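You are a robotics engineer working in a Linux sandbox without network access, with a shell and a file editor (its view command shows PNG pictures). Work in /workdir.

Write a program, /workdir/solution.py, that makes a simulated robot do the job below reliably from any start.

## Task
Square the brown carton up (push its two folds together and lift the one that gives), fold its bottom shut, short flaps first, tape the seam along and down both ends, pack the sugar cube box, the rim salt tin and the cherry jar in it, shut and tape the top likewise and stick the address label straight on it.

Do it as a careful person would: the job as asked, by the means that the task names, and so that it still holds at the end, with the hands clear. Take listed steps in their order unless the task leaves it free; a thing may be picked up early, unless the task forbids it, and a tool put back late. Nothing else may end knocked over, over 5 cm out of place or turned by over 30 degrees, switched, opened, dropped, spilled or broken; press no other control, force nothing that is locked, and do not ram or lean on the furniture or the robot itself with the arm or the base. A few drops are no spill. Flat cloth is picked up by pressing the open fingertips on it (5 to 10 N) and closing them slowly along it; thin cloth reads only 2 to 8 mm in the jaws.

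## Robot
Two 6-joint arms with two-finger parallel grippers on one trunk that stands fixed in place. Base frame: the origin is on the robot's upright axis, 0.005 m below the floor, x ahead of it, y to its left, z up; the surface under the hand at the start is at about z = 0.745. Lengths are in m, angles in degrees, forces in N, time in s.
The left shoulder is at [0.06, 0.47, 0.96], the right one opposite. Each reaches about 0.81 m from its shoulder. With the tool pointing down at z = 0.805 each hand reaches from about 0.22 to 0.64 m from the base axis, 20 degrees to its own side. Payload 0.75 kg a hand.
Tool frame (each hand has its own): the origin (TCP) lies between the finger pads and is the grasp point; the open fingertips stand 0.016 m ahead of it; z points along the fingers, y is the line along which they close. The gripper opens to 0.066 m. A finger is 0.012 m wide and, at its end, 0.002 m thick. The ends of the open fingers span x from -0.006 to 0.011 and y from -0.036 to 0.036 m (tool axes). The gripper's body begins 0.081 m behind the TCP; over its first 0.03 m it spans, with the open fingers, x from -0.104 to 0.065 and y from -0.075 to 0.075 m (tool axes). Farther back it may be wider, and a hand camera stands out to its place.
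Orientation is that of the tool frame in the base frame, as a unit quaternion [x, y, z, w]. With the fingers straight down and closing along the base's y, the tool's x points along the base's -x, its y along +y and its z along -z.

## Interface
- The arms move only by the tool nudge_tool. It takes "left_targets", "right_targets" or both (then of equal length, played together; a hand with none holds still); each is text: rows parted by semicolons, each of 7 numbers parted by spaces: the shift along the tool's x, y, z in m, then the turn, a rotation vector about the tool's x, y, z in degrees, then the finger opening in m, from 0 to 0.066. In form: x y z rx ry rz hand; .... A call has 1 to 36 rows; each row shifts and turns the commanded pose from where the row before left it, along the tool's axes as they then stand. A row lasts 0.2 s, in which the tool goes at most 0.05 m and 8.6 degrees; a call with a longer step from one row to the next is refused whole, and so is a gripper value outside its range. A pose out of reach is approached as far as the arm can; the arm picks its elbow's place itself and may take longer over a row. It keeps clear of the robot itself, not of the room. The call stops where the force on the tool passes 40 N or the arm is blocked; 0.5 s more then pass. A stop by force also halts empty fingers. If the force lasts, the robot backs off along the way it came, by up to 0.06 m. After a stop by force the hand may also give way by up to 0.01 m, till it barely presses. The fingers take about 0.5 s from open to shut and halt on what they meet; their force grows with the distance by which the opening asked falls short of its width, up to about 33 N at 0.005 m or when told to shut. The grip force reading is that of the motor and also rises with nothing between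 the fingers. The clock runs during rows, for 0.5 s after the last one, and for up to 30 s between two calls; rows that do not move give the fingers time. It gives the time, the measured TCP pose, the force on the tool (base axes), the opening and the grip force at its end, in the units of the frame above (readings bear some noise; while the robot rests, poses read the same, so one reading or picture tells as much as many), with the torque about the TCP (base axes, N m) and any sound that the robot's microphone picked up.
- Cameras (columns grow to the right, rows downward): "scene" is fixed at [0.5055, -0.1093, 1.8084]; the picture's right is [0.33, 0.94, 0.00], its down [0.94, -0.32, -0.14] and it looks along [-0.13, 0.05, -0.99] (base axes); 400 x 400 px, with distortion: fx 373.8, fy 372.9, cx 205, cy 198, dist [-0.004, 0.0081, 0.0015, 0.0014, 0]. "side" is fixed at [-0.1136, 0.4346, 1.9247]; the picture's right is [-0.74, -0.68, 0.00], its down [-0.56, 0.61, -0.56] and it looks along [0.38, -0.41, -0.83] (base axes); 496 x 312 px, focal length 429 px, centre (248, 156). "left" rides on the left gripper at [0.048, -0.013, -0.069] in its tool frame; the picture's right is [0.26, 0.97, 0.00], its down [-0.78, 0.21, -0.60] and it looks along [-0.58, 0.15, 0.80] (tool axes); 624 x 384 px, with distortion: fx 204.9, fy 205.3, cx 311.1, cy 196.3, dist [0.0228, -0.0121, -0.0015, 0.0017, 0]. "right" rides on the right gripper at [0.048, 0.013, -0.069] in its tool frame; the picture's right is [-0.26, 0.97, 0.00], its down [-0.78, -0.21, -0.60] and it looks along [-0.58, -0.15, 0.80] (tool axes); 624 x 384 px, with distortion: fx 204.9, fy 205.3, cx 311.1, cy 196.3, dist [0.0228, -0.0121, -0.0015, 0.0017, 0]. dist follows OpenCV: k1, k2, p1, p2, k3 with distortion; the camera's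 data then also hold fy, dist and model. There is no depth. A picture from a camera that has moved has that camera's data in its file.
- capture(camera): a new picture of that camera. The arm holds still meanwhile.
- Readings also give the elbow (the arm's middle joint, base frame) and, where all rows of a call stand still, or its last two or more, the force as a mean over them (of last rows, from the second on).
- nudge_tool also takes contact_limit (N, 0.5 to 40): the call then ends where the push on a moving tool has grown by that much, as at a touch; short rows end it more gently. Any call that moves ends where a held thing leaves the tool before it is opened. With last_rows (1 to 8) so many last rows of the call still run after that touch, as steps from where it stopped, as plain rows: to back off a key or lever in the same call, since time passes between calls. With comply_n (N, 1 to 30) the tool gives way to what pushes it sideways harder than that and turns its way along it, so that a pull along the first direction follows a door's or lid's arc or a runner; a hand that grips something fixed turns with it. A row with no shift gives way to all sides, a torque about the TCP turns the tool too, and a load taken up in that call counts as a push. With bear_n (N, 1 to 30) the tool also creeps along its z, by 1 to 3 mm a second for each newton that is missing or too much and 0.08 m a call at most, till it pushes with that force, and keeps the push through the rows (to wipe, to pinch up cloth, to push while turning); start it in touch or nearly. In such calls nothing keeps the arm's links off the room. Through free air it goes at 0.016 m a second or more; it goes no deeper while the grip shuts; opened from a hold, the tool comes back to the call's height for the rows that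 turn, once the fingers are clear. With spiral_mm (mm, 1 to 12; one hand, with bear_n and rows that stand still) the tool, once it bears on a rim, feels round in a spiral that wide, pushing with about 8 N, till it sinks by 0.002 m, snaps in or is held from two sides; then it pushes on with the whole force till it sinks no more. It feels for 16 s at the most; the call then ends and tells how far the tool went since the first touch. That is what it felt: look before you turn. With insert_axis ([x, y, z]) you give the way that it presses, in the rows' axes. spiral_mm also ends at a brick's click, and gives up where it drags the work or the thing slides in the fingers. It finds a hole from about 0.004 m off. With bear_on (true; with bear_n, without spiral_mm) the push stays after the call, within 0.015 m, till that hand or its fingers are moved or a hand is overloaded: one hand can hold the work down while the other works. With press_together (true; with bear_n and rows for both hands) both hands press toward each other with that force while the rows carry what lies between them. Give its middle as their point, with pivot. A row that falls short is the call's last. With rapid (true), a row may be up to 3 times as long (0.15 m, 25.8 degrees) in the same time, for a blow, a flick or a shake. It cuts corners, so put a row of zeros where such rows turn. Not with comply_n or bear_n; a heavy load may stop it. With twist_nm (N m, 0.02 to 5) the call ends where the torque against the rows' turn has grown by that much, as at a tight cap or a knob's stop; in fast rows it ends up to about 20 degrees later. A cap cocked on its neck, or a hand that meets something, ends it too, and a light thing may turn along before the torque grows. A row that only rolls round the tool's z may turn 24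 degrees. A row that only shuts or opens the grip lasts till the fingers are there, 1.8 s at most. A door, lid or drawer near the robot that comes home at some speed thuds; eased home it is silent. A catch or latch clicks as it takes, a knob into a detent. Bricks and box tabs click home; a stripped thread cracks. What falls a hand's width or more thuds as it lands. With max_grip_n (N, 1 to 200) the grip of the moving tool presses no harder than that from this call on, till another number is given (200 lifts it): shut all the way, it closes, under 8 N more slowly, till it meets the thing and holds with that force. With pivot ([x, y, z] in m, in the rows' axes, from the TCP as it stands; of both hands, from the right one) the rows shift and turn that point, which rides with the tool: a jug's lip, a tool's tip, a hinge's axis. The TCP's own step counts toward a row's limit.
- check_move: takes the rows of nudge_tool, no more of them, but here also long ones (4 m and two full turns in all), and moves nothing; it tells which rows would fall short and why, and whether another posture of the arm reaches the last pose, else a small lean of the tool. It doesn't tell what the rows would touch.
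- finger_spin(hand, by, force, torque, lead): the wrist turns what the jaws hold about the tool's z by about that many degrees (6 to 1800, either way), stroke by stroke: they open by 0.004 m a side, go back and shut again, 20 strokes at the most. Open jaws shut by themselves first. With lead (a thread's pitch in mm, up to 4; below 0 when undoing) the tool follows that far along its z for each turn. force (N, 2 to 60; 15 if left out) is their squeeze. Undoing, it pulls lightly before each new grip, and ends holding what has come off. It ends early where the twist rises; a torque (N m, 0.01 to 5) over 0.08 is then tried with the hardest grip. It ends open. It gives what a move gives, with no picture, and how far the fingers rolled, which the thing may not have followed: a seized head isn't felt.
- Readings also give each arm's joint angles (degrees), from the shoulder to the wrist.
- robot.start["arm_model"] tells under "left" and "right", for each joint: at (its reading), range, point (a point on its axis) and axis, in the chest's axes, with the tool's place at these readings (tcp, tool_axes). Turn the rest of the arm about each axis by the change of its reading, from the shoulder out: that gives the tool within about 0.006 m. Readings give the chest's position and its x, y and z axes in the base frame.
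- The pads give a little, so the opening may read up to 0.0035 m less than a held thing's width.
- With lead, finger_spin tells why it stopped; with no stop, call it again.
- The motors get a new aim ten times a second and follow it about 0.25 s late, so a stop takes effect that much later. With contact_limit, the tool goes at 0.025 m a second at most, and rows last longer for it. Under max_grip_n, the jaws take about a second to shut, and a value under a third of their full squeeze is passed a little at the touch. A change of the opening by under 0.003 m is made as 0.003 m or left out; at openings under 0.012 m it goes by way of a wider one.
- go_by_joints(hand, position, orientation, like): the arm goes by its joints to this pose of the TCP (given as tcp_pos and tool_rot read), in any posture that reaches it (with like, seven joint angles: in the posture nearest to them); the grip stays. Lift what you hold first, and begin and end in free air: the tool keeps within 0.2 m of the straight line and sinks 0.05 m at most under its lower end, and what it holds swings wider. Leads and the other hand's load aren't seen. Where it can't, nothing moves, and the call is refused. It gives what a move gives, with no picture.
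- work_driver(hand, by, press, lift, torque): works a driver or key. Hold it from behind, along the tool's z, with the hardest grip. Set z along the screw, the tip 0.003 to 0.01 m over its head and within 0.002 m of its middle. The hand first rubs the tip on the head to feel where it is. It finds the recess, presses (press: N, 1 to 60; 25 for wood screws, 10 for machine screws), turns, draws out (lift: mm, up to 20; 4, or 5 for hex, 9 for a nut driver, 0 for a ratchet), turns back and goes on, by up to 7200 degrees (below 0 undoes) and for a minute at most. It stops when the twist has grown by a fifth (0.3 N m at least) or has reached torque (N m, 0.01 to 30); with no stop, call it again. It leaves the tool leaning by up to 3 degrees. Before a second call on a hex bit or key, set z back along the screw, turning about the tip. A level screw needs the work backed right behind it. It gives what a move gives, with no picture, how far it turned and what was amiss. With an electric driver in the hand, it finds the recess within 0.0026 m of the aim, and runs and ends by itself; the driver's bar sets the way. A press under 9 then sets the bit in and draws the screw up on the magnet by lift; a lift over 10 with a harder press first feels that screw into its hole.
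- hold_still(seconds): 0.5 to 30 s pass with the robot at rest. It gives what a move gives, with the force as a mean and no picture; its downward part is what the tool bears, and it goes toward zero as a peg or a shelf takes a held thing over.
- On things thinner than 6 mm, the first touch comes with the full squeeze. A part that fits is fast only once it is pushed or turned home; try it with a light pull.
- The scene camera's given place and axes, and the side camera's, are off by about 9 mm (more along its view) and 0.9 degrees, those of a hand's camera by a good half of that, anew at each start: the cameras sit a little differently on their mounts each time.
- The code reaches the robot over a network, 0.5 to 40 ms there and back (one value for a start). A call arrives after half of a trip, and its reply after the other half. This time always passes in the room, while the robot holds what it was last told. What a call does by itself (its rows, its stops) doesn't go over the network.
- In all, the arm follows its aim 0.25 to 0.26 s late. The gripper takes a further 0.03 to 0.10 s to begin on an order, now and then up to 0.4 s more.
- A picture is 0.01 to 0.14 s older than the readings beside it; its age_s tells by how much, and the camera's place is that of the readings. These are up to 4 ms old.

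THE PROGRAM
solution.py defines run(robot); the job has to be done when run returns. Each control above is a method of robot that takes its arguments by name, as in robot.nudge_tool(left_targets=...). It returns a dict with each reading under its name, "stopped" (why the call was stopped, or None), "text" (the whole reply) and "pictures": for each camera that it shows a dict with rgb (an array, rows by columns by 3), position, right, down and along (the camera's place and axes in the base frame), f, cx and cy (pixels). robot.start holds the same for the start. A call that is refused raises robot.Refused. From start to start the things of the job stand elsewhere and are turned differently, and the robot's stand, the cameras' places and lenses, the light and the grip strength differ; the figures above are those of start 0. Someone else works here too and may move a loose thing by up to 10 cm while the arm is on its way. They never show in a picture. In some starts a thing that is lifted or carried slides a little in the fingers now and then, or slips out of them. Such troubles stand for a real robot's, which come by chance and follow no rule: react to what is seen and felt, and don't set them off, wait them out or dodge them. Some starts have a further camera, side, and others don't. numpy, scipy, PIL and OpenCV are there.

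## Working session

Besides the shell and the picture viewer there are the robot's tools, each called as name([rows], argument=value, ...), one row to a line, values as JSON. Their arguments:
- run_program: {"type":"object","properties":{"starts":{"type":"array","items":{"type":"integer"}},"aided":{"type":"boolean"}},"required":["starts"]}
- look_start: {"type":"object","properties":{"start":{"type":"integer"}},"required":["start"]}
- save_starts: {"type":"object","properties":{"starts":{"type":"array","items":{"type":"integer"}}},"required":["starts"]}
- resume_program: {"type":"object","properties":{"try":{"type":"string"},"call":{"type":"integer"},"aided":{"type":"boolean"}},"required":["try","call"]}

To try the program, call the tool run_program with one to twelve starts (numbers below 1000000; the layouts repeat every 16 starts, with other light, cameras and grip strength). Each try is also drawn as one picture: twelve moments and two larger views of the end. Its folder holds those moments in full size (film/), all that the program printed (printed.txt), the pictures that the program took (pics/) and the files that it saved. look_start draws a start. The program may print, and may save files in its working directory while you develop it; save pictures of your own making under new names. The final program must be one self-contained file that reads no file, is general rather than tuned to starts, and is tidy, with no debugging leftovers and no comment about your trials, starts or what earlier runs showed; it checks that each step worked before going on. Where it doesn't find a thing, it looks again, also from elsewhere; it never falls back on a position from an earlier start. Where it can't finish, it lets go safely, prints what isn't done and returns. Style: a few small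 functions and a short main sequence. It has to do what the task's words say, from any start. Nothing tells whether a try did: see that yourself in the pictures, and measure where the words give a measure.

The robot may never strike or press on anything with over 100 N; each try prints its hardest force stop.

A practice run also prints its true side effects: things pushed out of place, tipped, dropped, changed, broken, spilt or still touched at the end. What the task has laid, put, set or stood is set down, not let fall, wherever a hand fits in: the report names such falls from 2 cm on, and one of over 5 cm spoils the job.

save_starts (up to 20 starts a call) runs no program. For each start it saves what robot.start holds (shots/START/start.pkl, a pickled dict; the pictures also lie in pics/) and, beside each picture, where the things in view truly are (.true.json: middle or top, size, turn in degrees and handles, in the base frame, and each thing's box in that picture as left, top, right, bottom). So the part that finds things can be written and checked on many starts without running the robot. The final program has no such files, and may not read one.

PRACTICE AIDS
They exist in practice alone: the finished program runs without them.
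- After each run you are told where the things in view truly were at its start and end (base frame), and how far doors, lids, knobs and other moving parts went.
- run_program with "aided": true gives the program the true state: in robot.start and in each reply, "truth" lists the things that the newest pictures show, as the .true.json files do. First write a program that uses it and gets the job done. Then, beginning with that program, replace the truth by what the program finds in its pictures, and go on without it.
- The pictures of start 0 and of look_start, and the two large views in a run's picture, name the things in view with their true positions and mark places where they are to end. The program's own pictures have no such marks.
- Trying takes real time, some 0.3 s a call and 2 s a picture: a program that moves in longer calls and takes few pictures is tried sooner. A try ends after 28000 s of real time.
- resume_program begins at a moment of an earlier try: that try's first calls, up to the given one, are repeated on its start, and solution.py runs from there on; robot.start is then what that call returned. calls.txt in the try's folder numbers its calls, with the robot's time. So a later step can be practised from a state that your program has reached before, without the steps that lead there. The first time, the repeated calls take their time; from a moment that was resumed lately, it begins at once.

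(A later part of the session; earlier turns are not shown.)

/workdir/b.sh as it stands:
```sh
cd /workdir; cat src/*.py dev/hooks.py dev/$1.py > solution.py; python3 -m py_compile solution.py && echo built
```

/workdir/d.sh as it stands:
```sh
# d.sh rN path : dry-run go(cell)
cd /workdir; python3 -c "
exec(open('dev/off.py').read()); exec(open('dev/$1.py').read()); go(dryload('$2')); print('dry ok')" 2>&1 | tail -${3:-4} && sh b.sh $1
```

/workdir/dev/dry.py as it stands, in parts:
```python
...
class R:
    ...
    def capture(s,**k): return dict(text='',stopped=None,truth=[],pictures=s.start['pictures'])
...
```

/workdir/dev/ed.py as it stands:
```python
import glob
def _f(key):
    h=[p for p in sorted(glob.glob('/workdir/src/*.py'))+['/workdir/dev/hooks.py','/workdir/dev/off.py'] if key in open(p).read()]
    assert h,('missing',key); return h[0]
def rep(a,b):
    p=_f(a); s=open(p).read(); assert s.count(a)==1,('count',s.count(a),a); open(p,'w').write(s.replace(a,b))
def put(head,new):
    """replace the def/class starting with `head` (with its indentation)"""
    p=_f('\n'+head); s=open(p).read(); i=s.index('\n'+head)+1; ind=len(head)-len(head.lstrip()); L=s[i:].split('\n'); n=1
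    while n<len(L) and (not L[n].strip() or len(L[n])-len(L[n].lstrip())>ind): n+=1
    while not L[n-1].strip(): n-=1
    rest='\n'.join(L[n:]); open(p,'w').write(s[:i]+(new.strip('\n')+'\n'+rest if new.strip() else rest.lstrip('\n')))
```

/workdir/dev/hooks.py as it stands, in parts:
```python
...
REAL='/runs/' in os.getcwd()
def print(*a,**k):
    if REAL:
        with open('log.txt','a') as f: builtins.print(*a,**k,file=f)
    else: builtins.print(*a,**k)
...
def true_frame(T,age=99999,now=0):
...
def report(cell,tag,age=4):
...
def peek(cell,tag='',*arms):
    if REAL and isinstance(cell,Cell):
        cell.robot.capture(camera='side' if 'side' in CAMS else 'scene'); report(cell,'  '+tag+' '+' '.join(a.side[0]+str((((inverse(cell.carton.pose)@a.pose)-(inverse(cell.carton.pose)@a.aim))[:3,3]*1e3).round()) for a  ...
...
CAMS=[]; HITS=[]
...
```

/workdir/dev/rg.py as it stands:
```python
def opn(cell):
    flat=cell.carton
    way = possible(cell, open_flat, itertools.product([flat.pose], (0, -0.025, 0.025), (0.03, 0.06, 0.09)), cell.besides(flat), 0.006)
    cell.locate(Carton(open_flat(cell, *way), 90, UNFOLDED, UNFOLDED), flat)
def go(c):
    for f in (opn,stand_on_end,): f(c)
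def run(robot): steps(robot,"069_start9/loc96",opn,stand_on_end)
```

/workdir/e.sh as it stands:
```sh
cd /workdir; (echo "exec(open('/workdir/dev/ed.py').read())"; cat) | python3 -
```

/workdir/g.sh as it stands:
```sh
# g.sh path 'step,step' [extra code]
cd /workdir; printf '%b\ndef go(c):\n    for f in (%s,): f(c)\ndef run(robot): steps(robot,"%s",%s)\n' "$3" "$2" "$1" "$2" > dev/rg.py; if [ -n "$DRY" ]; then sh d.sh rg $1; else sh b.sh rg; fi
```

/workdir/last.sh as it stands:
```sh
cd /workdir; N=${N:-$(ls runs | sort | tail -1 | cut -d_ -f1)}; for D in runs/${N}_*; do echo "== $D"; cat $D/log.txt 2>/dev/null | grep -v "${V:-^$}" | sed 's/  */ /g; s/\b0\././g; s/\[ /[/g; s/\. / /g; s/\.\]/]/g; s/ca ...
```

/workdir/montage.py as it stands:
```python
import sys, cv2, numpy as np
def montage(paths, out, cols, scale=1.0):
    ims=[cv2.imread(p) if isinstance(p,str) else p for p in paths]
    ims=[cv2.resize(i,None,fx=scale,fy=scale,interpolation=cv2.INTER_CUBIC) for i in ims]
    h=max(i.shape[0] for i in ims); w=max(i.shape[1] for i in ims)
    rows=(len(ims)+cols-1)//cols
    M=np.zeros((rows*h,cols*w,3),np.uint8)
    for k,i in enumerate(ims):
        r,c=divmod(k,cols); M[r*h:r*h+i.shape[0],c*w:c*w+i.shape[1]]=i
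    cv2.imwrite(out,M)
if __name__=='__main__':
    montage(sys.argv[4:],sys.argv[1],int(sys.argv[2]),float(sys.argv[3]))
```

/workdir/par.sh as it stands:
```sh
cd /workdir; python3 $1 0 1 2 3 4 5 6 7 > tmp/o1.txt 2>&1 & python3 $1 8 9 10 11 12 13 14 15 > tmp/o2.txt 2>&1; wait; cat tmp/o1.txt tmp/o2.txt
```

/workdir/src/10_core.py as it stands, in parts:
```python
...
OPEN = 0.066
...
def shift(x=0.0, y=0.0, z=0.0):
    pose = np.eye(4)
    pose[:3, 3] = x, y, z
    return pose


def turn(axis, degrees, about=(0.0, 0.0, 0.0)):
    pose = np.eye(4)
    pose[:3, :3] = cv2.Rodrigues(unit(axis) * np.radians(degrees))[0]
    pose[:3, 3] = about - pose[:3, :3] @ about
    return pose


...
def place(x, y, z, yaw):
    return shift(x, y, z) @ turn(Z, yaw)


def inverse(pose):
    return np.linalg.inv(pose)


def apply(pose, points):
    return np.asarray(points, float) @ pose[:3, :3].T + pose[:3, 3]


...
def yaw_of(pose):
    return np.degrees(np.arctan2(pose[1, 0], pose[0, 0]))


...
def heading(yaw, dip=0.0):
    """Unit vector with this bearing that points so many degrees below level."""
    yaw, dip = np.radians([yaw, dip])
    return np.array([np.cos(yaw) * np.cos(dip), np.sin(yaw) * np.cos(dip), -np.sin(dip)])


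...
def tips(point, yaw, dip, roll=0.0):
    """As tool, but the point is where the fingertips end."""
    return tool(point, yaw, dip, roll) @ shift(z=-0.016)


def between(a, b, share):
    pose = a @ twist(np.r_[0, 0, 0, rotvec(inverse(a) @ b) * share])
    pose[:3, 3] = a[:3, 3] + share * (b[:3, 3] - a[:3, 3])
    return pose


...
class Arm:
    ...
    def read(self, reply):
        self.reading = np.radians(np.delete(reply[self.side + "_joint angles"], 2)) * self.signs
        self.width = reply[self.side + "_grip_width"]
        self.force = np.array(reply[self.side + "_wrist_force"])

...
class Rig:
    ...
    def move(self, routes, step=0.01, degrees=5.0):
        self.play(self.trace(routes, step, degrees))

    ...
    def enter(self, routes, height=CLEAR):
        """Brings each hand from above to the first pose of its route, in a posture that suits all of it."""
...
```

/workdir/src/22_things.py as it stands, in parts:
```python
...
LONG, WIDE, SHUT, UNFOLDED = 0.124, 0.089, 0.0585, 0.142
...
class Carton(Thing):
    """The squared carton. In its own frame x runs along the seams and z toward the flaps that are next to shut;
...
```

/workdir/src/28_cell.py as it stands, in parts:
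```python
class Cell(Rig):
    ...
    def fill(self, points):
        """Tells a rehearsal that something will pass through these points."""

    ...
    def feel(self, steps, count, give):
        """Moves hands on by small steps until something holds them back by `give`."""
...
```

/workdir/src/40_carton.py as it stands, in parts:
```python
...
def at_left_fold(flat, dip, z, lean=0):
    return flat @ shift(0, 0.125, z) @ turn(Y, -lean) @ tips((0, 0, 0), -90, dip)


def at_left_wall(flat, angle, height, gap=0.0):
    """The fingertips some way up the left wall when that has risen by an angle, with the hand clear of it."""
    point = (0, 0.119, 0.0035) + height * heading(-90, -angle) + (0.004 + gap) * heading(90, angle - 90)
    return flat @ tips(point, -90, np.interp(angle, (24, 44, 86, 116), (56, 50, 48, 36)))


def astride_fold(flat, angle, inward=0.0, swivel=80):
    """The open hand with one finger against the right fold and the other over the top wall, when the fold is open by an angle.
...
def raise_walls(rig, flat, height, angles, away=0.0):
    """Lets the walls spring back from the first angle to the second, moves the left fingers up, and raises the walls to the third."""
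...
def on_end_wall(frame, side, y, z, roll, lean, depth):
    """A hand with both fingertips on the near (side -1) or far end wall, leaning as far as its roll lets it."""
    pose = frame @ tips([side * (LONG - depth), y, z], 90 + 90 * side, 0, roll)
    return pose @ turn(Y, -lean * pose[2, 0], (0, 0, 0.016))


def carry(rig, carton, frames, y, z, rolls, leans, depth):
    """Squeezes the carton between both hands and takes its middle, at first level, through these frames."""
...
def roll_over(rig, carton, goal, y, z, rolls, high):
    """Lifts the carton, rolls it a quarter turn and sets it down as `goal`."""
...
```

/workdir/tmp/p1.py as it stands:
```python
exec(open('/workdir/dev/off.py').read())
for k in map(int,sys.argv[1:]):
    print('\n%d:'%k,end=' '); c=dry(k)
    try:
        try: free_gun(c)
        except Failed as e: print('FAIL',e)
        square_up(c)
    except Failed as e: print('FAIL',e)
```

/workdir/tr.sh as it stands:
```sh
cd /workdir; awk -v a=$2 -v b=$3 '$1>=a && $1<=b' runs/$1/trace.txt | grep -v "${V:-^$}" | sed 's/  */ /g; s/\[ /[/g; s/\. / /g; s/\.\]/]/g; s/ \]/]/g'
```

```bash
cd /workdir && sh e.sh <<'E'
put("def at_left_wall(", '''def at_left_wall(flat, angle):
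    """The fingertips on their way up the left wall when that has risen by an angle, the far one leading at first."""
    height, dip, lead = (np.interp(angle, (52, 70, 90, 116), row) for row in ((0.014, 0.045, 0.078, 0.078), (77, 62, 45, 36), (1, 0.7, 0, 0)))
    point = (0.012, 0.119, 0.0035) + height * heading(-90, -angle) + 0.005 * heading(90, angle - 90)
    return flat @ shift(*point) @ turn(Y, -28 * lead) @ tips((0, 0, 0), -90, dip, 35 * lead) @ shift(y=-0.015)
''')
put("def raise_walls(", '')
rep('''    rig.move({right: [astride_fold(flat, *stage) for stage in ((42, 0.005), (50, 0.003), (58, 0.002))]}, step=0.006)
    raise_walls(rig, flat, 0.045, (58, 24, 86))
    raise_walls(rig, flat, 0.078, (86, 44, 116), away)
''','''    rig.move({left: [flat @ turn(Y, -lean, (-0.015, 0, 0)) @ at_left_fold(np.eye(4), 77, 0) for lean in (0, 28)],
              right: [astride_fold(flat, *stage) for stage in ((44, 0.006), (50, 0.005))]}, step=0.006, degrees=3.5)
    stages = [(between(flat, end, (angle - 52) / 64), angle) for angle in range(52, 117, 8)]
    rig.move({left: [at_left_wall(*stage) for stage in stages], right: [astride_fold(*stage) for stage in stages]}, step=0.007, degrees=3.5)
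    peek(rig, "raised", *rig.arms)
''')
E
grep -n "^def bend_past" -B4 src/40_carton.py; python3 -c "
exec(open('dev/off.py').read())
for a in (52,60,70,90): print(apply(at_left_wall(np.eye(4),a),[(0,.015,.016),(0,-.015,.016)]).ravel())"
sh par.sh tmp/p1.py 2>&1 | sed 's/free_the_gun[^;]*;//; s/\b0\././g; s/possible open_flat None;//' | cut -c1-200; DRY=1 sh g.sh 069_start9/loc96 'opn,stand_on_end' "$(cat tmp/x.txt)"
```

```text
62-        rig.move({right: [astride_fold(flat, 3, inward) for inward in (0.008, -0.015)]}, step=0.006)
63-        raise Failed("the fold did not give")
64-
65-
66:def bend_past_square(rig, flat):
[ 0.012  0.114  0.018 -0.008  0.131  0.003]
[ 0.012  0.109  0.03  -0.01   0.124  0.015]
[ 0.012  0.108  0.047 -0.012  0.119  0.033]
[ 0.012  0.124  0.082 -0.018  0.124  0.082]

0:   NO open_the_carton [(.380 -.180 5) .06] there is no room to slide flat=-1000 jar/r9=-24 jar/r5=-15 gun/r14=4 box/box=5 jar/box=8
FAIL there is no room to open the carton

1:   possible open_flat [(.339 -.181 3) .025 .06];
2:   possible open_flat [(.353 -.160 1) 0 .03];
3:   possible open_flat [(.374 -.162 22) 0 .12];
4:   open_the_carton 5s [(.360 -.180 5) .06] gun/r9=11; slide_flat 0s [(.401 -.137 2) (.360 -.180 5) .009 15 98 -.035] ;  possible open_flat [(.360 -.180 5) 0 .03];
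5:   open_the_carton 2s [(.400 -.155 -5) .09] ; slide_flat 0s [(.485 -.222 1) (.400 -.155 -5) .035 28 77 -.035] ;  possible open_flat [(.400 -.155 -5) 0 .09];
6:   open_the_carton 7s [(.360 -.155 -5) .06] gun/r9=2 jar/r15=8 gun/r5=9 base/box=11; slide_flat 1s [(.332 -.089 -9) (.360 -.155 -5) .009 0 98 0] jar/r14=10 jar/r9=10 jar/r5=10 gun/r14=11;  possible 
7:   possible open_flat [(.382 -.078 -5) -.025 .03];
8:   open_the_carton 1s [(.400 -.205 15) .06] ; slide_flat 0s [(.444 -.218 14) (.400 -.205 15) .035 0 77 -.035] ;  possible open_flat [(.400 -.205 15) 0 .06];
9:   open_the_carton 3s [(.360 -.205 5) .06] ; slide_flat 1s [(.250 -.170 -2) (.360 -.205 5) .009 0 77 .035] joint=5;  possible open_flat [(.360 -.205 5) 0 .06];
10:   open_the_carton 5s [(.360 -.180 5) .06] feeder/r15=12 gun/r9=13; slide_flat 1s [(.295 -.142 17) (.360 -.180 5) .009 0 98 0] base/r15=-1 gun/r14=2;  possible open_flat [(.360 -.180 5) 0 .03];
11:   open_the_carton 6s [(.400 -.180 5) .06] box/r9=10 gun/r14=10 leaflet/box=12; slide_flat 0s [(.422 -.202 -26) (.400 -.180 5) .035 28 77 0] gun/r14=10 box/r15=12;  possible open_flat [(.400 -.180 
12:   open_the_carton 6s [(.360 -.205 5) .09] feeder/box=13; slide_flat 0s [(.382 -.264 -12) (.360 -.205 5) .009 28 77 -.035] ;  possible open_flat [(.360 -.205 5) 0 .12];
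13:   open_the_carton 7s [(.360 -.180 -5) .06] tin/r9=10 base/box=11; slide_flat 1s [(.393 -.155 -4) (.360 -.180 -5) .009 15 98 -.035] tin/r5=1 tin/r2=4 tin/r9=5;  possible open_flat [(.360 -.180 -5) 
14:   open_the_carton 5s [(.360 -.130 -5) .06] gun/r9=3 gun/r5=11 base/box=11 tin/r9=11; slide_flat 0s [(.339 -.093 -1) (.360 -.130 -5) .009 0 98 -.035] ;  possible open_flat [(.360 -.130 -5) -.025 .0
15:   open_the_carton 2s [(.360 -.130 5) .06] ; slide_flat 1s [(.300 -.109 -7) (.360 -.130 5) .009 0 77 0] gun/r14=-2 gun/r9=0 base/r15=8 jar/r15=12;  possible open_flat [(.360 -.130 5) 0 .06];
 possible open_flat [(0.359 -0.203 5) 0 0.06];roll_over 0s [(0.363 -0.254 -85) (0.400 -0.180 -72) -0.012 0.05 [0 180] 0.02] ; dry ok
built
```

```bash
cd /workdir && sed -i 's/    cell.locate(Carton(open_flat(cell, \*way), 90, UNFOLDED, UNFOLDED), flat)/    require(cell.locate(Carton(open_flat(cell, *way), 90, UNFOLDED, UNFOLDED), flat) is not flat,"flat")/' tmp/x.txt; DRY=1 sh g.sh 069_start9/loc96 'opn,stand_on_end,seal' "$(cat tmp/x.txt)"
```

```text
 possible open_flat [(0.359 -0.203 5) 0 0.06];roll_over 0s [(0.363 -0.254 -85) (0.400 -0.180 -72) -0.012 0.05 [0 180] 0.02] ; make_room 5s [(0.400 -0.205 -52) [25 38]] joint=10; run_tape 0s [(0.400 -0.205 -52) 118 0] ; dry ok
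built
```

resume_program(try="069_start9", call=96, aided=true)

```text
start 9: the program ran to its end; ended at 227 s after 50 calls; force stops 1, the hardest at 40 N; side effects: gift carton right is still touched; gift carton left is still touched; picture: runs/073_start9/film.png
truly, at the start (base frame, m): brown carton middle [0.25, -0.17, 0.741], turned -92.0 degrees; sugar cube box middle [0.351, 0.035, 0.756], turned -36.0 degrees; brown carton inside top [0.201, -0.169, 0.828], turned -92.0 degrees; rim salt tin middle [0.323, 0.247, 0.756], turned 69.0 degrees; cherry jar middle [0.349, 0.159, 0.769], turned 45.0 degrees; address label middle [0.489, 0.055, 0.814], turned -91.0 degrees; label feeder middle [0.515, 0.055, 0.777], turned -91.0 degrees; brown carton left top flap middle [0.346, -0.138, 0.748], turned to 0.0 degrees (shut 90.0, open 0.0); brown carton left wall middle [0.251, -0.135, 0.748], turned to 2.0 degrees (shut 90.0, open 0.0); brown carton front top flap middle [0.349, -0.173, 0.741], turned to 0.0 degrees (shut 90.0, open 0.0); brown carton left bottom flap middle [0.156, -0.133, 0.748], turned to 0.0 degrees (shut 90.0, open 0.0); brown carton back top flap middle [0.344, -0.343, 0.751], turned to 0.0 degrees (shut 90.0, open 0.0); brown carton back wall middle [0.245, -0.34, 0.751], turned to 178.0 degrees (shut 90.0, open 0.0); brown carton front bottom flap middle [0.151, -0.168, 0.741], turned to 0.0 degrees (shut 90.0, open 0.0); brown carton back bottom flap middle [0.147, -0.337, 0.751], turned to 0.0 degrees (shut 90.0, open 0.0)
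truly, at the end (base frame, m): brown carton middle [0.365, -0.251, 0.741], turned -86.0 degrees; sugar cube box middle [0.351, 0.035, 0.756], turned -36.0 degrees; rim salt tin middle [0.323, 0.247, 0.756], turned 69.0 degrees; cherry jar middle [0.349, 0.159, 0.769], turned 45.0 degrees; address label middle [0.489, 0.055, 0.814], turned -91.0 degrees; brown carton left wall middle [0.358, -0.137, 0.828], turned to 84.4 degrees (shut 90.0, open 0.0); brown carton right wall middle [0.373, -0.38, 0.827], turned to 84.4 degrees (shut 90.0, open 0.0); brown carton right bottom flap middle [0.278, -0.386, 0.827], turned to -0.0 degrees (shut 90.0, open 0.0); brown carton left bottom flap middle [0.263, -0.143, 0.828], turned to 0.0 degrees (shut 90.0, open 0.0); brown carton left top flap middle [0.452, -0.131, 0.828], turned to 0.0 degrees (shut 90.0, open 0.0); brown carton right top flap middle [0.468, -0.374, 0.827], turned to -0.0 degrees (shut 90.0, open 0.0); brown carton back wall middle [0.366, -0.267, 0.914], turned to 95.6 degrees (shut 90.0, open 0.0); brown carton back bottom flap middle [0.267, -0.273, 0.914], turned to 0.0 degrees (shut 90.0, open 0.0); brown carton back top flap middle [0.464, -0.261, 0.914], turned to 0.0 degrees (shut 90.0, open 0.0); brown carton front bottom flap middle [0.266, -0.257, 0.741], turned to 0.0 degrees (shut 90.0, open 0.0); brown carton front top flap middle [0.463, -0.244, 0.741], turned to 0.0 degrees (shut 90.0, open 0.0)
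truly, parts that move: brown carton left top flap turns from 90 (shut) to 0 (open) degrees: 0 at the start, 0 to 0 on the way, 0 at the end; brown carton left wall turns from 90 (shut) to 0 (open) degrees: 2 at the start, 2 to 135 on the way, 84.4 at the end; brown carton front top flap turns from 90 (shut) to 0 (open) degrees: 0 at the start, 0 to 0 on the way, 0 at the end; brown carton left bottom flap turns from 90 (shut) to 0 (open) degrees: 0 at the start, 0 to 0 on the way, 0 at the end; brown carton back top flap turns from 90 (shut) to 0 (open) degrees: 0 at the start, 0 to 0 on the way, 0 at the end; brown carton back wall turns from 90 (shut) to 0 (open) degrees: 178 at the start, 45 to 178 on the way, 95.6 at the end; brown carton front bottom flap turns from 90 (shut) to 0 (open) degrees: 0 at the start, 0 to 0 on the way, 0 at the end; brown carton back bottom flap turns from 90 (shut) to 0 (open) degrees: 0 at the start, 0 to 0 on the way, 0 at the end
```

```bash
cd /workdir && sh last.sh; sh tr.sh 073_start9 117 160 | grep -v "rise\|enter\|swing"
```

```text
== runs/073_start9
 possible open_flat [(.359 -.203 5) 0 .06]; touch l -.6 touch r -.8#117 gave .0131 l[11 6 ] r[4 -9 2] err [-2 14 1] yaw -.1 th 30 fl 0 0 0 0 | 0 ? 0 0
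#121 raised l[2 2 -5] r[5 -2 -] err [-5 -52 1] yaw -.1 th 116 fl 0 0 ? 0 | 0 0 0 0
#125 alone r[4 1 -3] err [-6 -54 1] yaw -.1 th 118 fl ? 0 0 0 | 0 0 0 0
#127 bent r[3 -2 4] err [-4 -50 1] yaw .9 th 135 fl ? 0 0 0 | 0 0 0 0
#137 LOC (.359 -.262 -86) moved (.008 -.005 -1) skew 7 hits [142, 30] err [1  -] yaw 1.0 roll 90 tilt .1 th 82 fl 0 0 0 0 | 0 0 ? 0
SAVED opn137 @ 137 t 207 real 94
 plan roll_over 0s room 15 [(.359 -.262 -86) (.400 -.180 -72) -.012 .05 [0 180] .02]
 #142 nudge_tool stopped in row 5 (left hand): the force on the tool passed its limit at 40 N (the readings are from after the stop); the commanded pose is now the measured one 
FAILED a move was cut short ['stand_on_end', 'tumble', 'perform', 'roll_over', 'carry', 'move', 'play', 'play']
#145 err [-3 6 ] yaw -.7 roll 90 tilt -.1 th 84 fl 0 0 0 0 | 0 0 0 0
SAVED fail @ 145 t 227 real 112
118 open_flat l[345 -62 761] e[7.7 4.2 1.7] f[9 -14 -4] w29.6 r[387 -397 883] e[4.5 -4.7 2.3] f[0 -5 -8] w65.9
120 open_flat l[347 -82 815] e[1.7 2.2 -4.6] f[2 -2 3] w30.0 r[370 -280 908] e[4.8 -1.2 -0.1] f[-6 -6 4] w65.9
122 bear l[347 -82 815] e[1.7 2.2 -4.5] f[1 -1 3] w30.0 r[370 -279 906] e[4.6 -0.4 -1.3] f[-6 -5 3] w65.9
123 bear l[347 -82 815] e[1.7 2.2 -4.5] f[2 -1 2] w30.0 r[370 -279 906] e[4.5 -0.4 -1.9] f[-1 -4 7] w65.9
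124 bend_past_sq l[337 28 948] e[-1 0.7 -0.8] f[10 -12 -4] w30.0
126 bend_past_sq r[365 -237 874] e[3.3 -1.3 3.7] f[-10 -12 18] w65.9
128 bend_past_sq r[373 -362 940] e[-0.3 -0.2 -4] f[13 5 -4] w65.9
144 carry l[344 -122 881] e[-0.2 -0.1 0.3] f[1 0 1] w59.9 r[359 -407 879] e[0 0 0] f[1 -1 -3] w59.9
```

```bash
cd /workdir && sh e.sh <<'E'
put("def carry(", '''def carry(rig, carton, frames, y, z, rolls, leans):
    """Squeezes the carton between both hands and takes its middle, at first level, through these frames."""
    for frame in frames[1:]:
        rig.fill(apply(frame @ inverse(frames[0]) @ carton.pose, carton.points))
    slant = shift(np.radians(carton.skew) * (carton.stance[1:3, 1] @ (y, z)))

    def holds(frames, gap):
        return {arm: [on_end_wall(frame @ slant, side, y, z, roll, lean, gap) for frame in frames]
                for arm, side, roll, lean in zip(rig.arms, (-1, 1), rolls, leans)}

    rig.left.grip = rig.right.grip = 0.06
    rig.enter(holds(frames, 0.024))
    rig.move(holds(frames[:1], 0.006))
    rig.feel({rig.left: 0.0015 * frames[0][:3, 0], rig.right: -0.0015 * frames[0][:3, 0]}, 12, 0.006)
    gap = -LONG - apply(inverse(frames[0] @ slant) @ rig.left.aim, (0, 0, 0.016))[0]
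    peek(rig, "gap %.4f" % gap, *rig.arms)
    rig.move(holds(frames[1:], gap), step=0.007, degrees=3.5)
    peek(rig, "carried", *rig.arms)
    rig.move(holds(frames[-1:], 0.028), step=0.007)
''')
put("def on_end_wall(", '''def on_end_wall(frame, side, y, z, roll, lean, gap):
    """A hand with both fingertips a gap off the near (side -1) or far end wall, leaning as far as its roll lets it."""
    pose = frame @ tips([side * (LONG + gap), y, z], 90 + 90 * side, 0, roll)
    return pose @ turn(Y, -lean * pose[2, 0], (0, 0, 0.016))
''')
rep("(10, 10), 0.005)","(10, 10))")
rep("(0, 0), leans, 0.001)","(0, 0), leans)")
E
DRY=1 sh g.sh 073_start9/opn137 'stand_on_end,seal'
```

```text
roll_over 0s [(0.359 -0.262 -86) (0.400 -0.180 -72) -0.012 0.05 [0 180] 0.02] ; make_room 4s [(0.400 -0.205 -52) [25 38]] joint=11; run_tape 0s [(0.400 -0.205 -52) 118 0] ; dry ok
built
```

resume_program(try="073_start9", call=137, aided=true)

```text
start 9: the program ran to its end; ended at 259 s after 25 calls; force stops 0; side effects: none; picture: runs/074_start9/film.png
truly, at the start (base frame, m): brown carton middle [0.25, -0.17, 0.741], turned -92.0 degrees; sugar cube box middle [0.351, 0.035, 0.756], turned -36.0 degrees; brown carton inside top [0.201, -0.169, 0.828], turned -92.0 degrees; rim salt tin middle [0.323, 0.247, 0.756], turned 69.0 degrees; cherry jar middle [0.349, 0.159, 0.769], turned 45.0 degrees; address label middle [0.489, 0.055, 0.814], turned -91.0 degrees; label feeder middle [0.515, 0.055, 0.777], turned -91.0 degrees; brown carton left top flap middle [0.346, -0.138, 0.748], turned to 0.0 degrees (shut 90.0, open 0.0); brown carton left wall middle [0.251, -0.135, 0.748], turned to 2.0 degrees (shut 90.0, open 0.0); brown carton front top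 flap middle [0.349, -0.173, 0.741], turned to 0.0 degrees (shut 90.0, open 0.0); brown carton left bottom flap middle [0.156, -0.133, 0.748], turned to 0.0 degrees (shut 90.0, open 0.0); brown carton back top flap middle [0.344, -0.343, 0.751], turned to 0.0 degrees (shut 90.0, open 0.0); brown carton back wall middle [0.245, -0.34, 0.751], turned to 178.0 degrees (shut 90.0, open 0.0); brown carton front bottom flap middle [0.151, -0.168, 0.741], turned to 0.0 degrees (shut 90.0, open 0.0); brown carton back bottom flap middle [0.147, -0.337, 0.751], turned to 0.0 degrees (shut 90.0, open 0.0)
truly, at the end (base frame, m): brown carton middle [0.374, -0.219, 0.741], turned -50.0 degrees; sugar cube box middle [0.351, 0.035, 0.756], turned -36.0 degrees; rim salt tin middle [0.323, 0.247, 0.756], turned 69.0 degrees; cherry jar middle [0.349, 0.159, 0.769], turned 45.0 degrees; address label middle [0.489, 0.055, 0.814], turned -91.0 degrees; brown carton back bottom flap middle [0.312, -0.3, 0.913], turned to 0.4 degrees (shut 90.0, open 0.0); brown carton back wall middle [0.389, -0.237, 0.913], turned to 98.0 degrees (shut 90.0, open 0.0); brown carton back top flap middle [0.465, -0.174, 0.913], turned to 0.2 degrees (shut 90.0, open 0.0); brown carton left top flap middle [0.377, -0.074, 0.827], turned to 0.3 degrees (shut 90.0, open 0.0); brown carton left bottom flap middle [0.23, -0.195, 0.827], turned to 0.0 degrees (shut 90.0, open 0.0); brown carton left wall middle [0.303, -0.134, 0.827], turned to 82.0 degrees (shut 90.0, open 0.0); brown carton right bottom flap middle [0.386, -0.382, 0.827], turned to 0.0 degrees (shut 90.0, open 0.0); brown carton right wall middle [0.459, -0.322, 0.827], turned to 82.0 degrees (shut 90.0, open 0.0); brown carton front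 bottom flap middle [0.297, -0.282, 0.742], turned to 1.1 degrees (shut 90.0, open 0.0); brown carton right top flap middle [0.532, -0.261, 0.827], turned to -0.1 degrees (shut 90.0, open 0.0); label feeder middle [0.515, 0.055, 0.777], turned -91.0 degrees
truly, parts that move: brown carton left top flap turns from 90 (shut) to 0 (open) degrees: 0 at the start, -0.1 to 0.3 on the way, 0.3 at the end; brown carton left wall turns from 90 (shut) to 0 (open) degrees: 2 at the start, 2 to 135 on the way, 82 at the end; brown carton front top flap turns from 90 (shut) to 0 (open) degrees: 0 at the start, 0 to 6.9 on the way, 6.9 at the end; brown carton left bottom flap turns from 90 (shut) to 0 (open) degrees: 0 at the start, 0 to 0 on the way, 0 at the end; brown carton back top flap turns from 90 (shut) to 0 (open) degrees: 0 at the start, 0 to 0.2 on the way, 0.2 at the end; brown carton back wall turns from 90 (shut) to 0 (open) degrees: 178 at the start, 45 to 178 on the way, 98 at the end; brown carton front bottom flap turns from 90 (shut) to 0 (open) degrees: 0 at the start, 0 to 1.1 on the way, 1.1 at the end; brown carton back bottom flap turns from 90 (shut) to 0 (open) degrees: 0 at the start, 0 to 0.4 on the way, 0.4 at the end
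```

```bash
cd /workdir && sh last.sh; sh tr.sh 074_start9 137 260 | grep "carry"
```

```text
== runs/074_start9
 plan roll_over 0s room 15 [(.359 -.262 -86) (.400 -.180 -72) -.012 .05 [0 180] .02]
#147 gap -.0000 l[-2 3 -] r[4 -1 -1] err [- 2 -] yaw .3 roll 90 tilt .0 th 83 fl 0 0 0 0 | 0 0 ? 0
#150 carried l[- - 1] r[5 3 1] err [-74 73 69] yaw 19.7 roll 42 tilt .0 th 87 fl 0 0 ? ? | 0 0 6 0
#160 LOC (.381 -.228 -49) moved (.040 -.033 23) skew 3 hits [16, 136] err [1  -] yaw -.9 roll 90 tilt .1 th 82 fl 0 0 1 0 | 0 0 ? 0
FAILED the carton did not roll over ['stand_on_end', 'tumble', 'require']
#161 err [1  -] yaw -.9 roll 90 tilt .1 th 82 fl 0 0 1 0 | 0 0 ? 0
SAVED fail @ 161 t 259 real 153
142 carry l[337 -123 880] e[0.1 0.4 -0.4] f[-10 14 6] w59.9 r[357 -413 878] e[-1.4 0.6 -1.7] f[9 -6 -10] w59.9
149 carry l[406 -37 893] e[-0.4 0.3 1.3] f[-10 11 8] w59.6 r[496 -308 893] e[3.4 -4.6 1.2] f[-12 -3 7] w59.9
151 carry l[396 -10 889] e[-1.4 0.6 -2] f[9 -11 -11] w59.9 r[502 -329 890] e[0.3 0.7 -1.2] f[-15 3 6] w59.6
```

```bash
cd /workdir && sh e.sh <<'E'
put("def on_end_wall(", '')
put("def carry(", '''def carry(rig, carton, frames, y, z, rolls, leans):
    """Squeezes the carton's end walls between three fingertips and takes its middle, at first level, through these frames."""
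    def hold(frame, side, roll, lean, gap):
        pose = frame @ shift(side * (LONG + gap)) @ turn(carton.stance[:3, 2], -carton.skew) @ tips([0, y, z], 90 + 90 * side, 0, roll)
        return pose @ turn(Y, -lean * pose[2, 0], (0, 0, 0.016))

    def holds(frames, gap):
        return {arm: [hold(frame, *way, gap) for frame in frames] for arm, *way in zip(rig.arms, (-1, 1), rolls, leans)}

    for frame in frames[1:]:
        rig.fill(apply(frame @ inverse(frames[0]) @ carton.pose, carton.points))
    rig.left.grip, rig.right.grip = 0.0, OPEN
    rig.enter(holds(frames, 0.024))
    rig.move(holds(frames[:1], 0.006))
    rig.feel({rig.left: 0.0015 * frames[0][:3, 0], rig.right: -0.0015 * frames[0][:3, 0]}, 12, 0.0065)
    gap = (rig.right.aim - holds(frames[:1], 0)[rig.right][0])[:3, 3] @ frames[0][:3, 0]
    peek(rig, "gap %.4f" % gap, *rig.arms)
    rig.move(holds(frames[1:], gap), step=0.007, degrees=3.5)
    peek(rig, "carried", *rig.arms)
    rig.move(holds(frames[-1:], 0.028), step=0.007)
''')
E
DRY=1 sh g.sh 073_start9/opn137 'stand_on_end,seal'
```

```text
roll_over 0s [(0.359 -0.262 -86) (0.400 -0.180 -72) -0.012 0.05 [0 180] 0.02] ; make_room 4s [(0.400 -0.205 -52) [25 38]] joint=11; run_tape 0s [(0.400 -0.205 -52) 118 0] ; dry ok
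built
```

resume_program(try="073_start9", call=137, aided=true)

```text
start 9: the program ran to its end; ended at 261 s after 26 calls; force stops 0; side effects: none; picture: runs/075_start9/film.png
truly, at the start (base frame, m): brown carton middle [0.25, -0.17, 0.741], turned -92.0 degrees; sugar cube box middle [0.351, 0.035, 0.756], turned -36.0 degrees; brown carton inside top [0.201, -0.169, 0.828], turned -92.0 degrees; rim salt tin middle [0.323, 0.247, 0.756], turned 69.0 degrees; cherry jar middle [0.349, 0.159, 0.769], turned 45.0 degrees; address label middle [0.489, 0.055, 0.814], turned -91.0 degrees; label feeder middle [0.515, 0.055, 0.777], turned -91.0 degrees; brown carton left top flap middle [0.346, -0.138, 0.748], turned to 0.0 degrees (shut 90.0, open 0.0); brown carton left wall middle [0.251, -0.135, 0.748], turned to 2.0 degrees (shut 90.0, open 0.0); brown carton front top flap middle [0.349, -0.173, 0.741], turned to 0.0 degrees (shut 90.0, open 0.0); brown carton left bottom flap middle [0.156, -0.133, 0.748], turned to 0.0 degrees (shut 90.0, open 0.0); brown carton back top flap middle [0.344, -0.343, 0.751], turned to 0.0 degrees (shut 90.0, open 0.0); brown carton back wall middle [0.245, -0.34, 0.751], turned to 178.0 degrees (shut 90.0, open 0.0); brown carton front bottom flap middle [0.151, -0.168, 0.741], turned to 0.0 degrees (shut 90.0, open 0.0); brown carton back bottom flap middle [0.147, -0.337, 0.751], turned to 0.0 degrees (shut 90.0, open 0.0)
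truly, at the end (base frame, m): brown carton middle [0.419, -0.183, 0.741], turned -63.0 degrees; sugar cube box middle [0.351, 0.035, 0.756], turned -36.0 degrees; rim salt tin middle [0.323, 0.247, 0.756], turned 69.0 degrees; cherry jar middle [0.349, 0.159, 0.769], turned 45.0 degrees; address label middle [0.489, 0.055, 0.814], turned -91.0 degrees; brown carton back bottom flap middle [0.342, -0.249, 0.913], turned to 0.3 degrees (shut 90.0, open 0.0); brown carton back wall middle [0.43, -0.204, 0.913], turned to 97.9 degrees (shut 90.0, open 0.0); brown carton left wall middle [0.369, -0.085, 0.827], turned to 82.1 degrees (shut 90.0, open 0.0); brown carton left bottom flap middle [0.284, -0.128, 0.827], turned to 0.0 degrees (shut 90.0, open 0.0); brown carton back top flap middle [0.518, -0.159, 0.913], turned to 0.2 degrees (shut 90.0, open 0.0); brown carton right bottom flap middle [0.395, -0.345, 0.827], turned to 0.6 degrees (shut 90.0, open 0.0); brown carton left top flap middle [0.454, -0.042, 0.827], turned to 1.4 degrees (shut 90.0, open 0.0); brown carton right wall middle [0.48, -0.302, 0.827], turned to 82.1 degrees (shut 90.0, open 0.0); brown carton front bottom flap middle [0.331, -0.228, 0.742], turned to 1.1 degrees (shut 90.0, open 0.0); label feeder middle [0.515, 0.055, 0.777], turned -91.0 degrees; brown carton right top flap middle [0.564, -0.258, 0.827], turned to 1.1 degrees (shut 90.0, open 0.0)
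truly, parts that move: brown carton left top flap turns from 90 (shut) to 0 (open) degrees: 0 at the start, 0 to 2.1 on the way, 1.4 at the end; brown carton left wall turns from 90 (shut) to 0 (open) degrees: 2 at the start, 2 to 88 on the way, 82.1 at the end; brown carton front top flap turns from 90 (shut) to 0 (open) degrees: 0 at the start, 0 to 0 on the way, 0 at the end; brown carton left bottom flap turns from 90 (shut) to 0 (open) degrees: 0 at the start, 0 to 0 on the way, 0 at the end; brown carton back top flap turns from 90 (shut) to 0 (open) degrees: 0 at the start, 0 to 0.2 on the way, 0.2 at the end; brown carton back wall turns from 90 (shut) to 0 (open) degrees: 178 at the start, 92 to 178 on the way, 97.9 at the end; brown carton front bottom flap turns from 90 (shut) to 0 (open) degrees: 0 at the start, 0 to 1.1 on the way, 1.1 at the end; brown carton back bottom flap turns from 90 (shut) to 0 (open) degrees: 0 at the start, 0 to 0.3 on the way, 0.3 at the end
```

```bash
cd /workdir && sh last.sh; sh tr.sh 075_start9 137 260 | grep "carry"
```

```text
== runs/075_start9
 plan roll_over 0s room 15 [(.359 -.262 -86) (.400 -.180 -72) -.012 .05 [0 180] .02]
#148 gap -.0015 l[-3 4 1] r[4  -1] err [ 4 -] yaw -.2 roll 90 tilt .1 th 82 fl 0 0 0 0 | 0 0 0 0
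#151 carried l[2 -4 5] r[11 4 2] err [-82 104 36] yaw 25.1 roll 72 tilt 1.7 th 88 fl 0 0 0 0 | 2 1 ? 0
#161 LOC (.430 -.198 -66) moved (.026 .023 6) skew 5 hits [18, 114] err [-6 -3 -] yaw 3.3 roll 90 tilt .1 th 82 fl 0 0 1 0 | 1 ? ? 0
FAILED the carton did not roll over ['stand_on_end', 'tumble', 'require']
#162 err [-6 -3 -] yaw 3.3 roll 90 tilt .1 th 82 fl 0 0 1 0 | 1 1 ? 0
SAVED fail @ 162 t 260 real 69
142 carry l[335 -124 881] e[-1.6 -0.3 -0.2] f[-9 15 6] w0.0 r[358 -414 877] e[-0.5 0.2 -1.2] f[9 -6 -11] w65.9
150 carry l[404 -40 896] e[-4.1 -2.5 5.1] f[-10 10 7] w0.0 r[495 -313 894] e[4.9 -10.3 2.4] f[-13 -8 10] w65.9
152 carry l[396 -11 890] e[-2.4 -0.9 -1.2] f[10 -11 -10] w0.0 r[501 -330 890] e[2.3 0.6 -0.8] f[-15 3 6] w65.9
```

```bash
cd /workdir && ls runs/075_start9/film; python3 - <<'E'
import glob,cv2,sys
sys.path.insert(0,'.')
from montage import montage
fs=sorted(glob.glob('runs/075_start9/film/*'))
print(cv2.imread(fs[0]).shape)
E
```

```text
00_207s.png
01_208s.png
02_208s.png
03_219s.png
04_219s.png
05_237s.png
06_237s.png
07_251s.png
08_251s.png
09_261s.png
10_261s.png
11_261s.png
(400, 640, 3)
```

View /workdir/runs/075_start9/film.png

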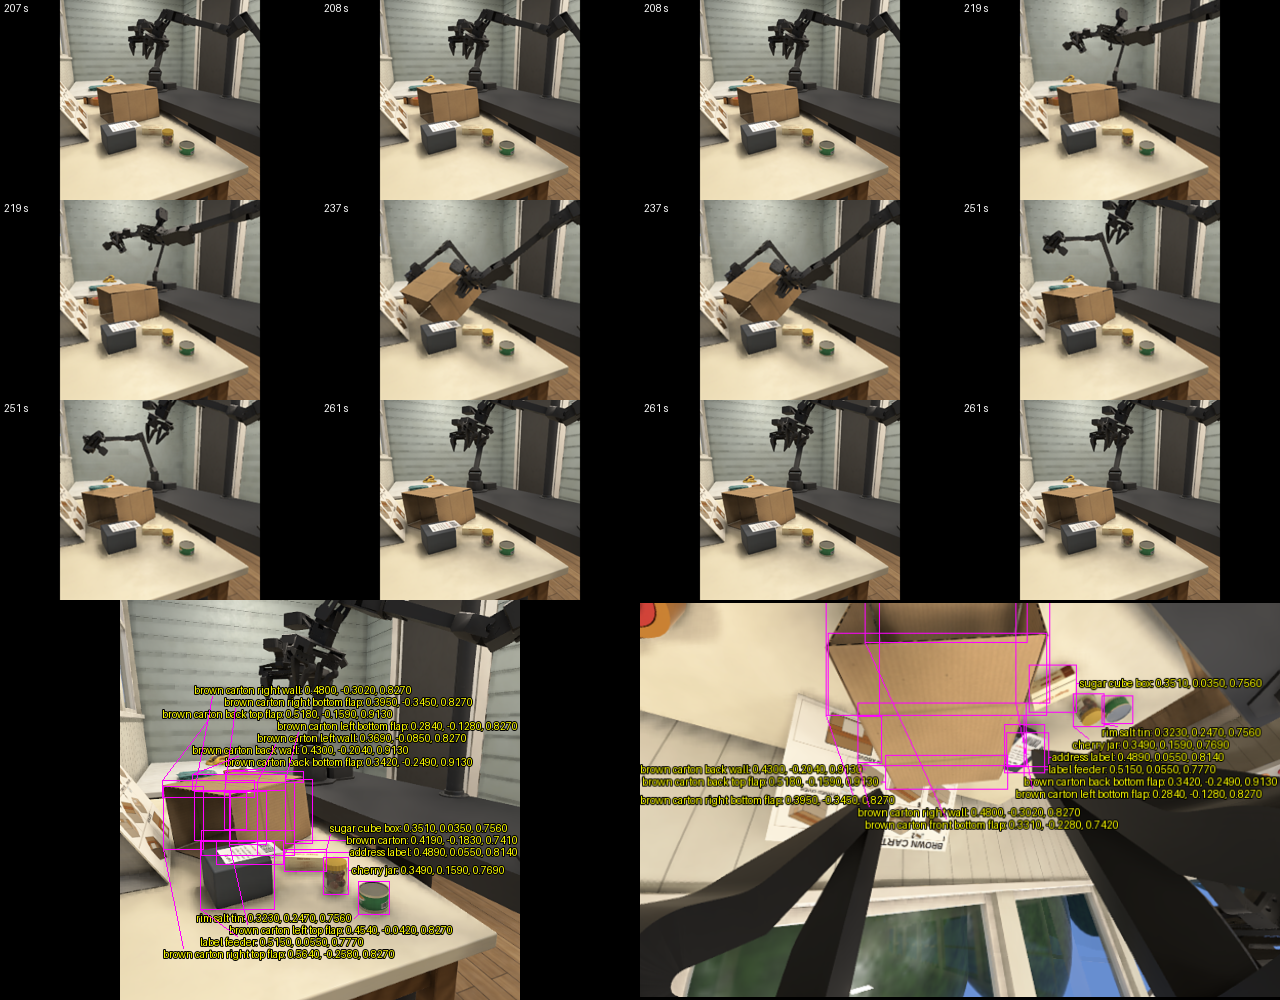

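```bash
cd /workdir && sh e.sh <<'E'
rep("def peek(cell,tag='',*arms):",'''def fingers(cell,tag,*arms):
    if not(REAL and isinstance(cell,Cell)): return
    r=cell.robot; r.capture(camera='side' if 'side' in CAMS else 'scene'); K,th,fl=true_frame(r.T,1,r.n)
    if K is None: return print(tag,'unseen')
    E=inverse(cell.carton.pose)@K
    print('#%d'%r.n,tag,'roll %.0f th %.0f'%(np.degrees(np.arctan2(E[2,1],E[2,2])),th),*['%s%s f%.0f'%(a.side[0],(apply(inverse(K)@a.pose,[(0,s*a.width/2,.016) for s in ((-1,1) if a.width>.005 else [0])])*1e3).round().ravel(),np.linalg.norm(a.force)) for a in arms],'lag %.0f'%(1e3*sum(abs((a.aim-a.pose)[:3,3]@K[:3,0]) for a in arms)))
def truth_locate(cell,*shapes,**k):
    if not REAL: cell.carton=shapes[0]; return shapes[0]
    r=cell.robot; r.capture(camera='side' if 'side' in CAMS else 'scene'); K,th,fl=true_frame(r.T,1,r.n); c=min(shapes,key=lambda s:abs(abs(K[2,2])-abs(s.stance[2,2])))
    c.pose=place(*K[:2,3],c.pose[2,3],yaw_of(K)); cell.carton=c; report(cell,'TL',1); return c
def peek(cell,tag='',*arms):''')
E
cat > tmp/x.txt <<'E'
P={}
def carry(rig, carton, frames, y, z, rolls, leans):
    leans=P['lean']
    def hold(frame, side, roll, lean, gap):
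        pose = frame @ shift(side * (LONG + gap)) @ turn(carton.stance[:3, 2], -carton.skew) @ tips([0, y, z], 90 + 90 * side, 0, roll)
        return pose @ turn(Y, -lean * pose[2, 0], (0, 0, 0.016))
    def holds(frames, gap):
        return {arm: [hold(frame, *way, gap) for frame in frames] for arm, *way in zip(rig.arms, (-1, 1), rolls, leans)}
    for frame in frames[1:]:
        rig.fill(apply(frame @ inverse(frames[0]) @ carton.pose, carton.points))
    rig.left.grip, rig.right.grip = P['grips']
    rig.enter(holds(frames, 0.024))
    rig.move(holds(frames[:1], 0.004))
    rig.feel({rig.left: 0.0015 * frames[0][:3, 0], rig.right: -0.0015 * frames[0][:3, 0]}, 12, P['give'])
    gap = (rig.right.aim - holds(frames[:1], 0)[rig.right][0])[:3, 3] @ frames[0][:3, 0]
    fingers(rig, "gap %.4f" % gap, *rig.arms)
    for a,b in ((1,2),(2,4),(4,7),(7,10),(10,13)):
        rig.move(holds(frames[a:b], gap), step=0.007, degrees=3.5); fingers(rig,'f%d'%b,*rig.arms)
    rig.move(holds(frames[12::-1], gap), step=0.007, degrees=3.5)
    rig.move(holds(frames[:1], 0.028), step=0.007)
def t(cell):
    for p in (dict(grips=(0,OPEN),give=.0065,lean=(10,10)),dict(grips=(OPEN,OPEN),give=.0095,lean=(3,3))):
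        P.update(p); print(p); c=cell.carton
        roll_over(cell,c,Carton(place(.39,-.22,c.pose[2,3],-78),0,*c.ends),-.005,.05,(0,180),.02); truth_locate(cell,c)
E
DRY=1 sh g.sh 073_start9/opn137 't' "$(cat tmp/x.txt)"
```

```text
{'grips': (0, 0.066), 'give': 0.0065, 'lean': (10, 10)}
{'grips': (0.066, 0.066), 'give': 0.0095, 'lean': (3, 3)}
dry ok
built
```

resume_program(try="073_start9", call=137, aided=true)

```text
start 9: the program ran to its end; ended at 275 s after 43 calls; force stops 0; side effects: gift carton back is still touched; picture: runs/076_start9/film.png
truly, at the start (base frame, m): brown carton middle [0.25, -0.17, 0.741], turned -92.0 degrees; sugar cube box middle [0.351, 0.035, 0.756], turned -36.0 degrees; brown carton inside top [0.201, -0.169, 0.828], turned -92.0 degrees; rim salt tin middle [0.323, 0.247, 0.756], turned 69.0 degrees; cherry jar middle [0.349, 0.159, 0.769], turned 45.0 degrees; address label middle [0.489, 0.055, 0.814], turned -91.0 degrees; label feeder middle [0.515, 0.055, 0.777], turned -91.0 degrees; brown carton left top flap middle [0.346, -0.138, 0.748], turned to 0.0 degrees (shut 90.0, open 0.0); brown carton left wall middle [0.251, -0.135, 0.748], turned to 2.0 degrees (shut 90.0, open 0.0); brown carton front top flap middle [0.349, -0.173, 0.741], turned to 0.0 degrees (shut 90.0, open 0.0); brown carton left bottom flap middle [0.156, -0.133, 0.748], turned to 0.0 degrees (shut 90.0, open 0.0); brown carton back top flap middle [0.344, -0.343, 0.751], turned to 0.0 degrees (shut 90.0, open 0.0); brown carton back wall middle [0.245, -0.34, 0.751], turned to 178.0 degrees (shut 90.0, open 0.0); brown carton front bottom flap middle [0.151, -0.168, 0.741], turned to 0.0 degrees (shut 90.0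, open 0.0); brown carton back bottom flap middle [0.147, -0.337, 0.751], turned to 0.0 degrees (shut 90.0, open 0.0)
truly, at the end (base frame, m): brown carton middle [0.402, -0.147, 0.742], turned -79.0 degrees; sugar cube box middle [0.351, 0.035, 0.756], turned -36.0 degrees; brown carton inside top [0.354, -0.156, 0.828], turned -79.0 degrees; rim salt tin middle [0.323, 0.247, 0.756], turned 69.0 degrees; cherry jar middle [0.349, 0.159, 0.769], turned 45.0 degrees; address label middle [0.489, 0.055, 0.814], turned -91.0 degrees; brown carton left wall middle [0.388, -0.074, 0.816], turned to 56.3 degrees (shut 90.0, open 0.0); brown carton right wall middle [0.434, -0.313, 0.812], turned to 56.3 degrees (shut 90.0, open 0.0); brown carton left bottom flap middle [0.295, -0.092, 0.816], turned to -0.0 degrees (shut 90.0, open 0.0); brown carton back wall middle [0.42, -0.24, 0.886], turned to 123.7 degrees (shut 90.0, open 0.0); brown carton left top flap middle [0.482, -0.058, 0.815], turned to 2.9 degrees (shut 90.0, open 0.0); brown carton right bottom flap middle [0.341, -0.331, 0.812], turned to -0.2 degrees (shut 90.0, open 0.0); brown carton right top flap middle [0.527, -0.295, 0.812], turned to -0.0 degrees (shut 90.0, open 0.0); brown carton back bottom flap middle [0.323, -0.259, 0.885], turned to 1.6 degrees (shut 90.0, open 0.0); brown carton back top flap middle [0.517, -0.222, 0.886], turned to 0.2 degrees (shut 90.0, open 0.0); brown carton front bottom flap middle [0.305, -0.165, 0.743], turned to 1.2 degrees (shut 90.0, open 0.0)
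truly, parts that move: brown carton left top flap turns from 90 (shut) to 0 (open) degrees: 0 at the start, 0 to 2.9 on the way, 2.9 at the end; brown carton left wall turns from 90 (shut) to 0 (open) degrees: 2 at the start, 2 to 84.7 on the way, 56.3 at the end; brown carton front top flap turns from 90 (shut) to 0 (open) degrees: 0 at the start, 0 to 1.1 on the way, 1.1 at the end; brown carton left bottom flap turns from 90 (shut) to 0 (open) degrees: 0 at the start, 0 to 0 on the way, -0 at the end; brown carton back top flap turns from 90 (shut) to 0 (open) degrees: 0 at the start, 0 to 0.2 on the way, 0.2 at the end; brown carton back wall turns from 90 (shut) to 0 (open) degrees: 178 at the start, 95.3 to 178 on the way, 123.7 at the end; brown carton front bottom flap turns from 90 (shut) to 0 (open) degrees: 0 at the start, 0 to 1.3 on the way, 1.2 at the end; brown carton back bottom flap turns from 90 (shut) to 0 (open) degrees: 0 at the start, 0 to 3.2 on the way, 1.6 at the end
```

```bash
cd /workdir && sh last.sh
```

```text
== runs/076_start9
{'grips': (0, .066), 'give': .0065, 'lean': (10, 10)}
#147 gap -.0020 roll 90 th 82 l[-120 50 4] f33 r[132 48 41 132 48 -25] f23 lag 8
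#149 f2 roll 90 th 85 l[-122 49 4] f14 r[130 49 41 130 49 -25] f19 lag 8
#151 f4 roll 89 th 78 l[-114 60 5] f17 r[136 47 41 136 49 -25] f13 lag 7
#153 f7 roll 60 th 77 l[-112 63 4] f23 r[138 48 41 138 48 -25] f10 lag 6
#155 f10 roll 66 th 76 l[-111 66 7] f20 r[137 48 46 134 9 -7] f13 lag 5
#157 f13 roll 90 th 74 l[-100 81 -33] f6 r[144 111 5 144 45 5] f4 lag 3
#161 TL err [  -20] yaw -.0 roll 90 tilt .1 th 49 fl 0 0 1 1 | 0 0 1 ?
{'grips': (.066, .066), 'give': .0095, 'lean': (3, 3)}
FAILED the fingers met nothing ['t', 'roll_over', 'carry', 'feel']
#179 err [-13 2 -13] yaw -1.2 roll 90 tilt -.4 th 56 fl 0 0 1 1 | 2 0 ? 0
SAVED fail @ 179 t 275 real 94
```

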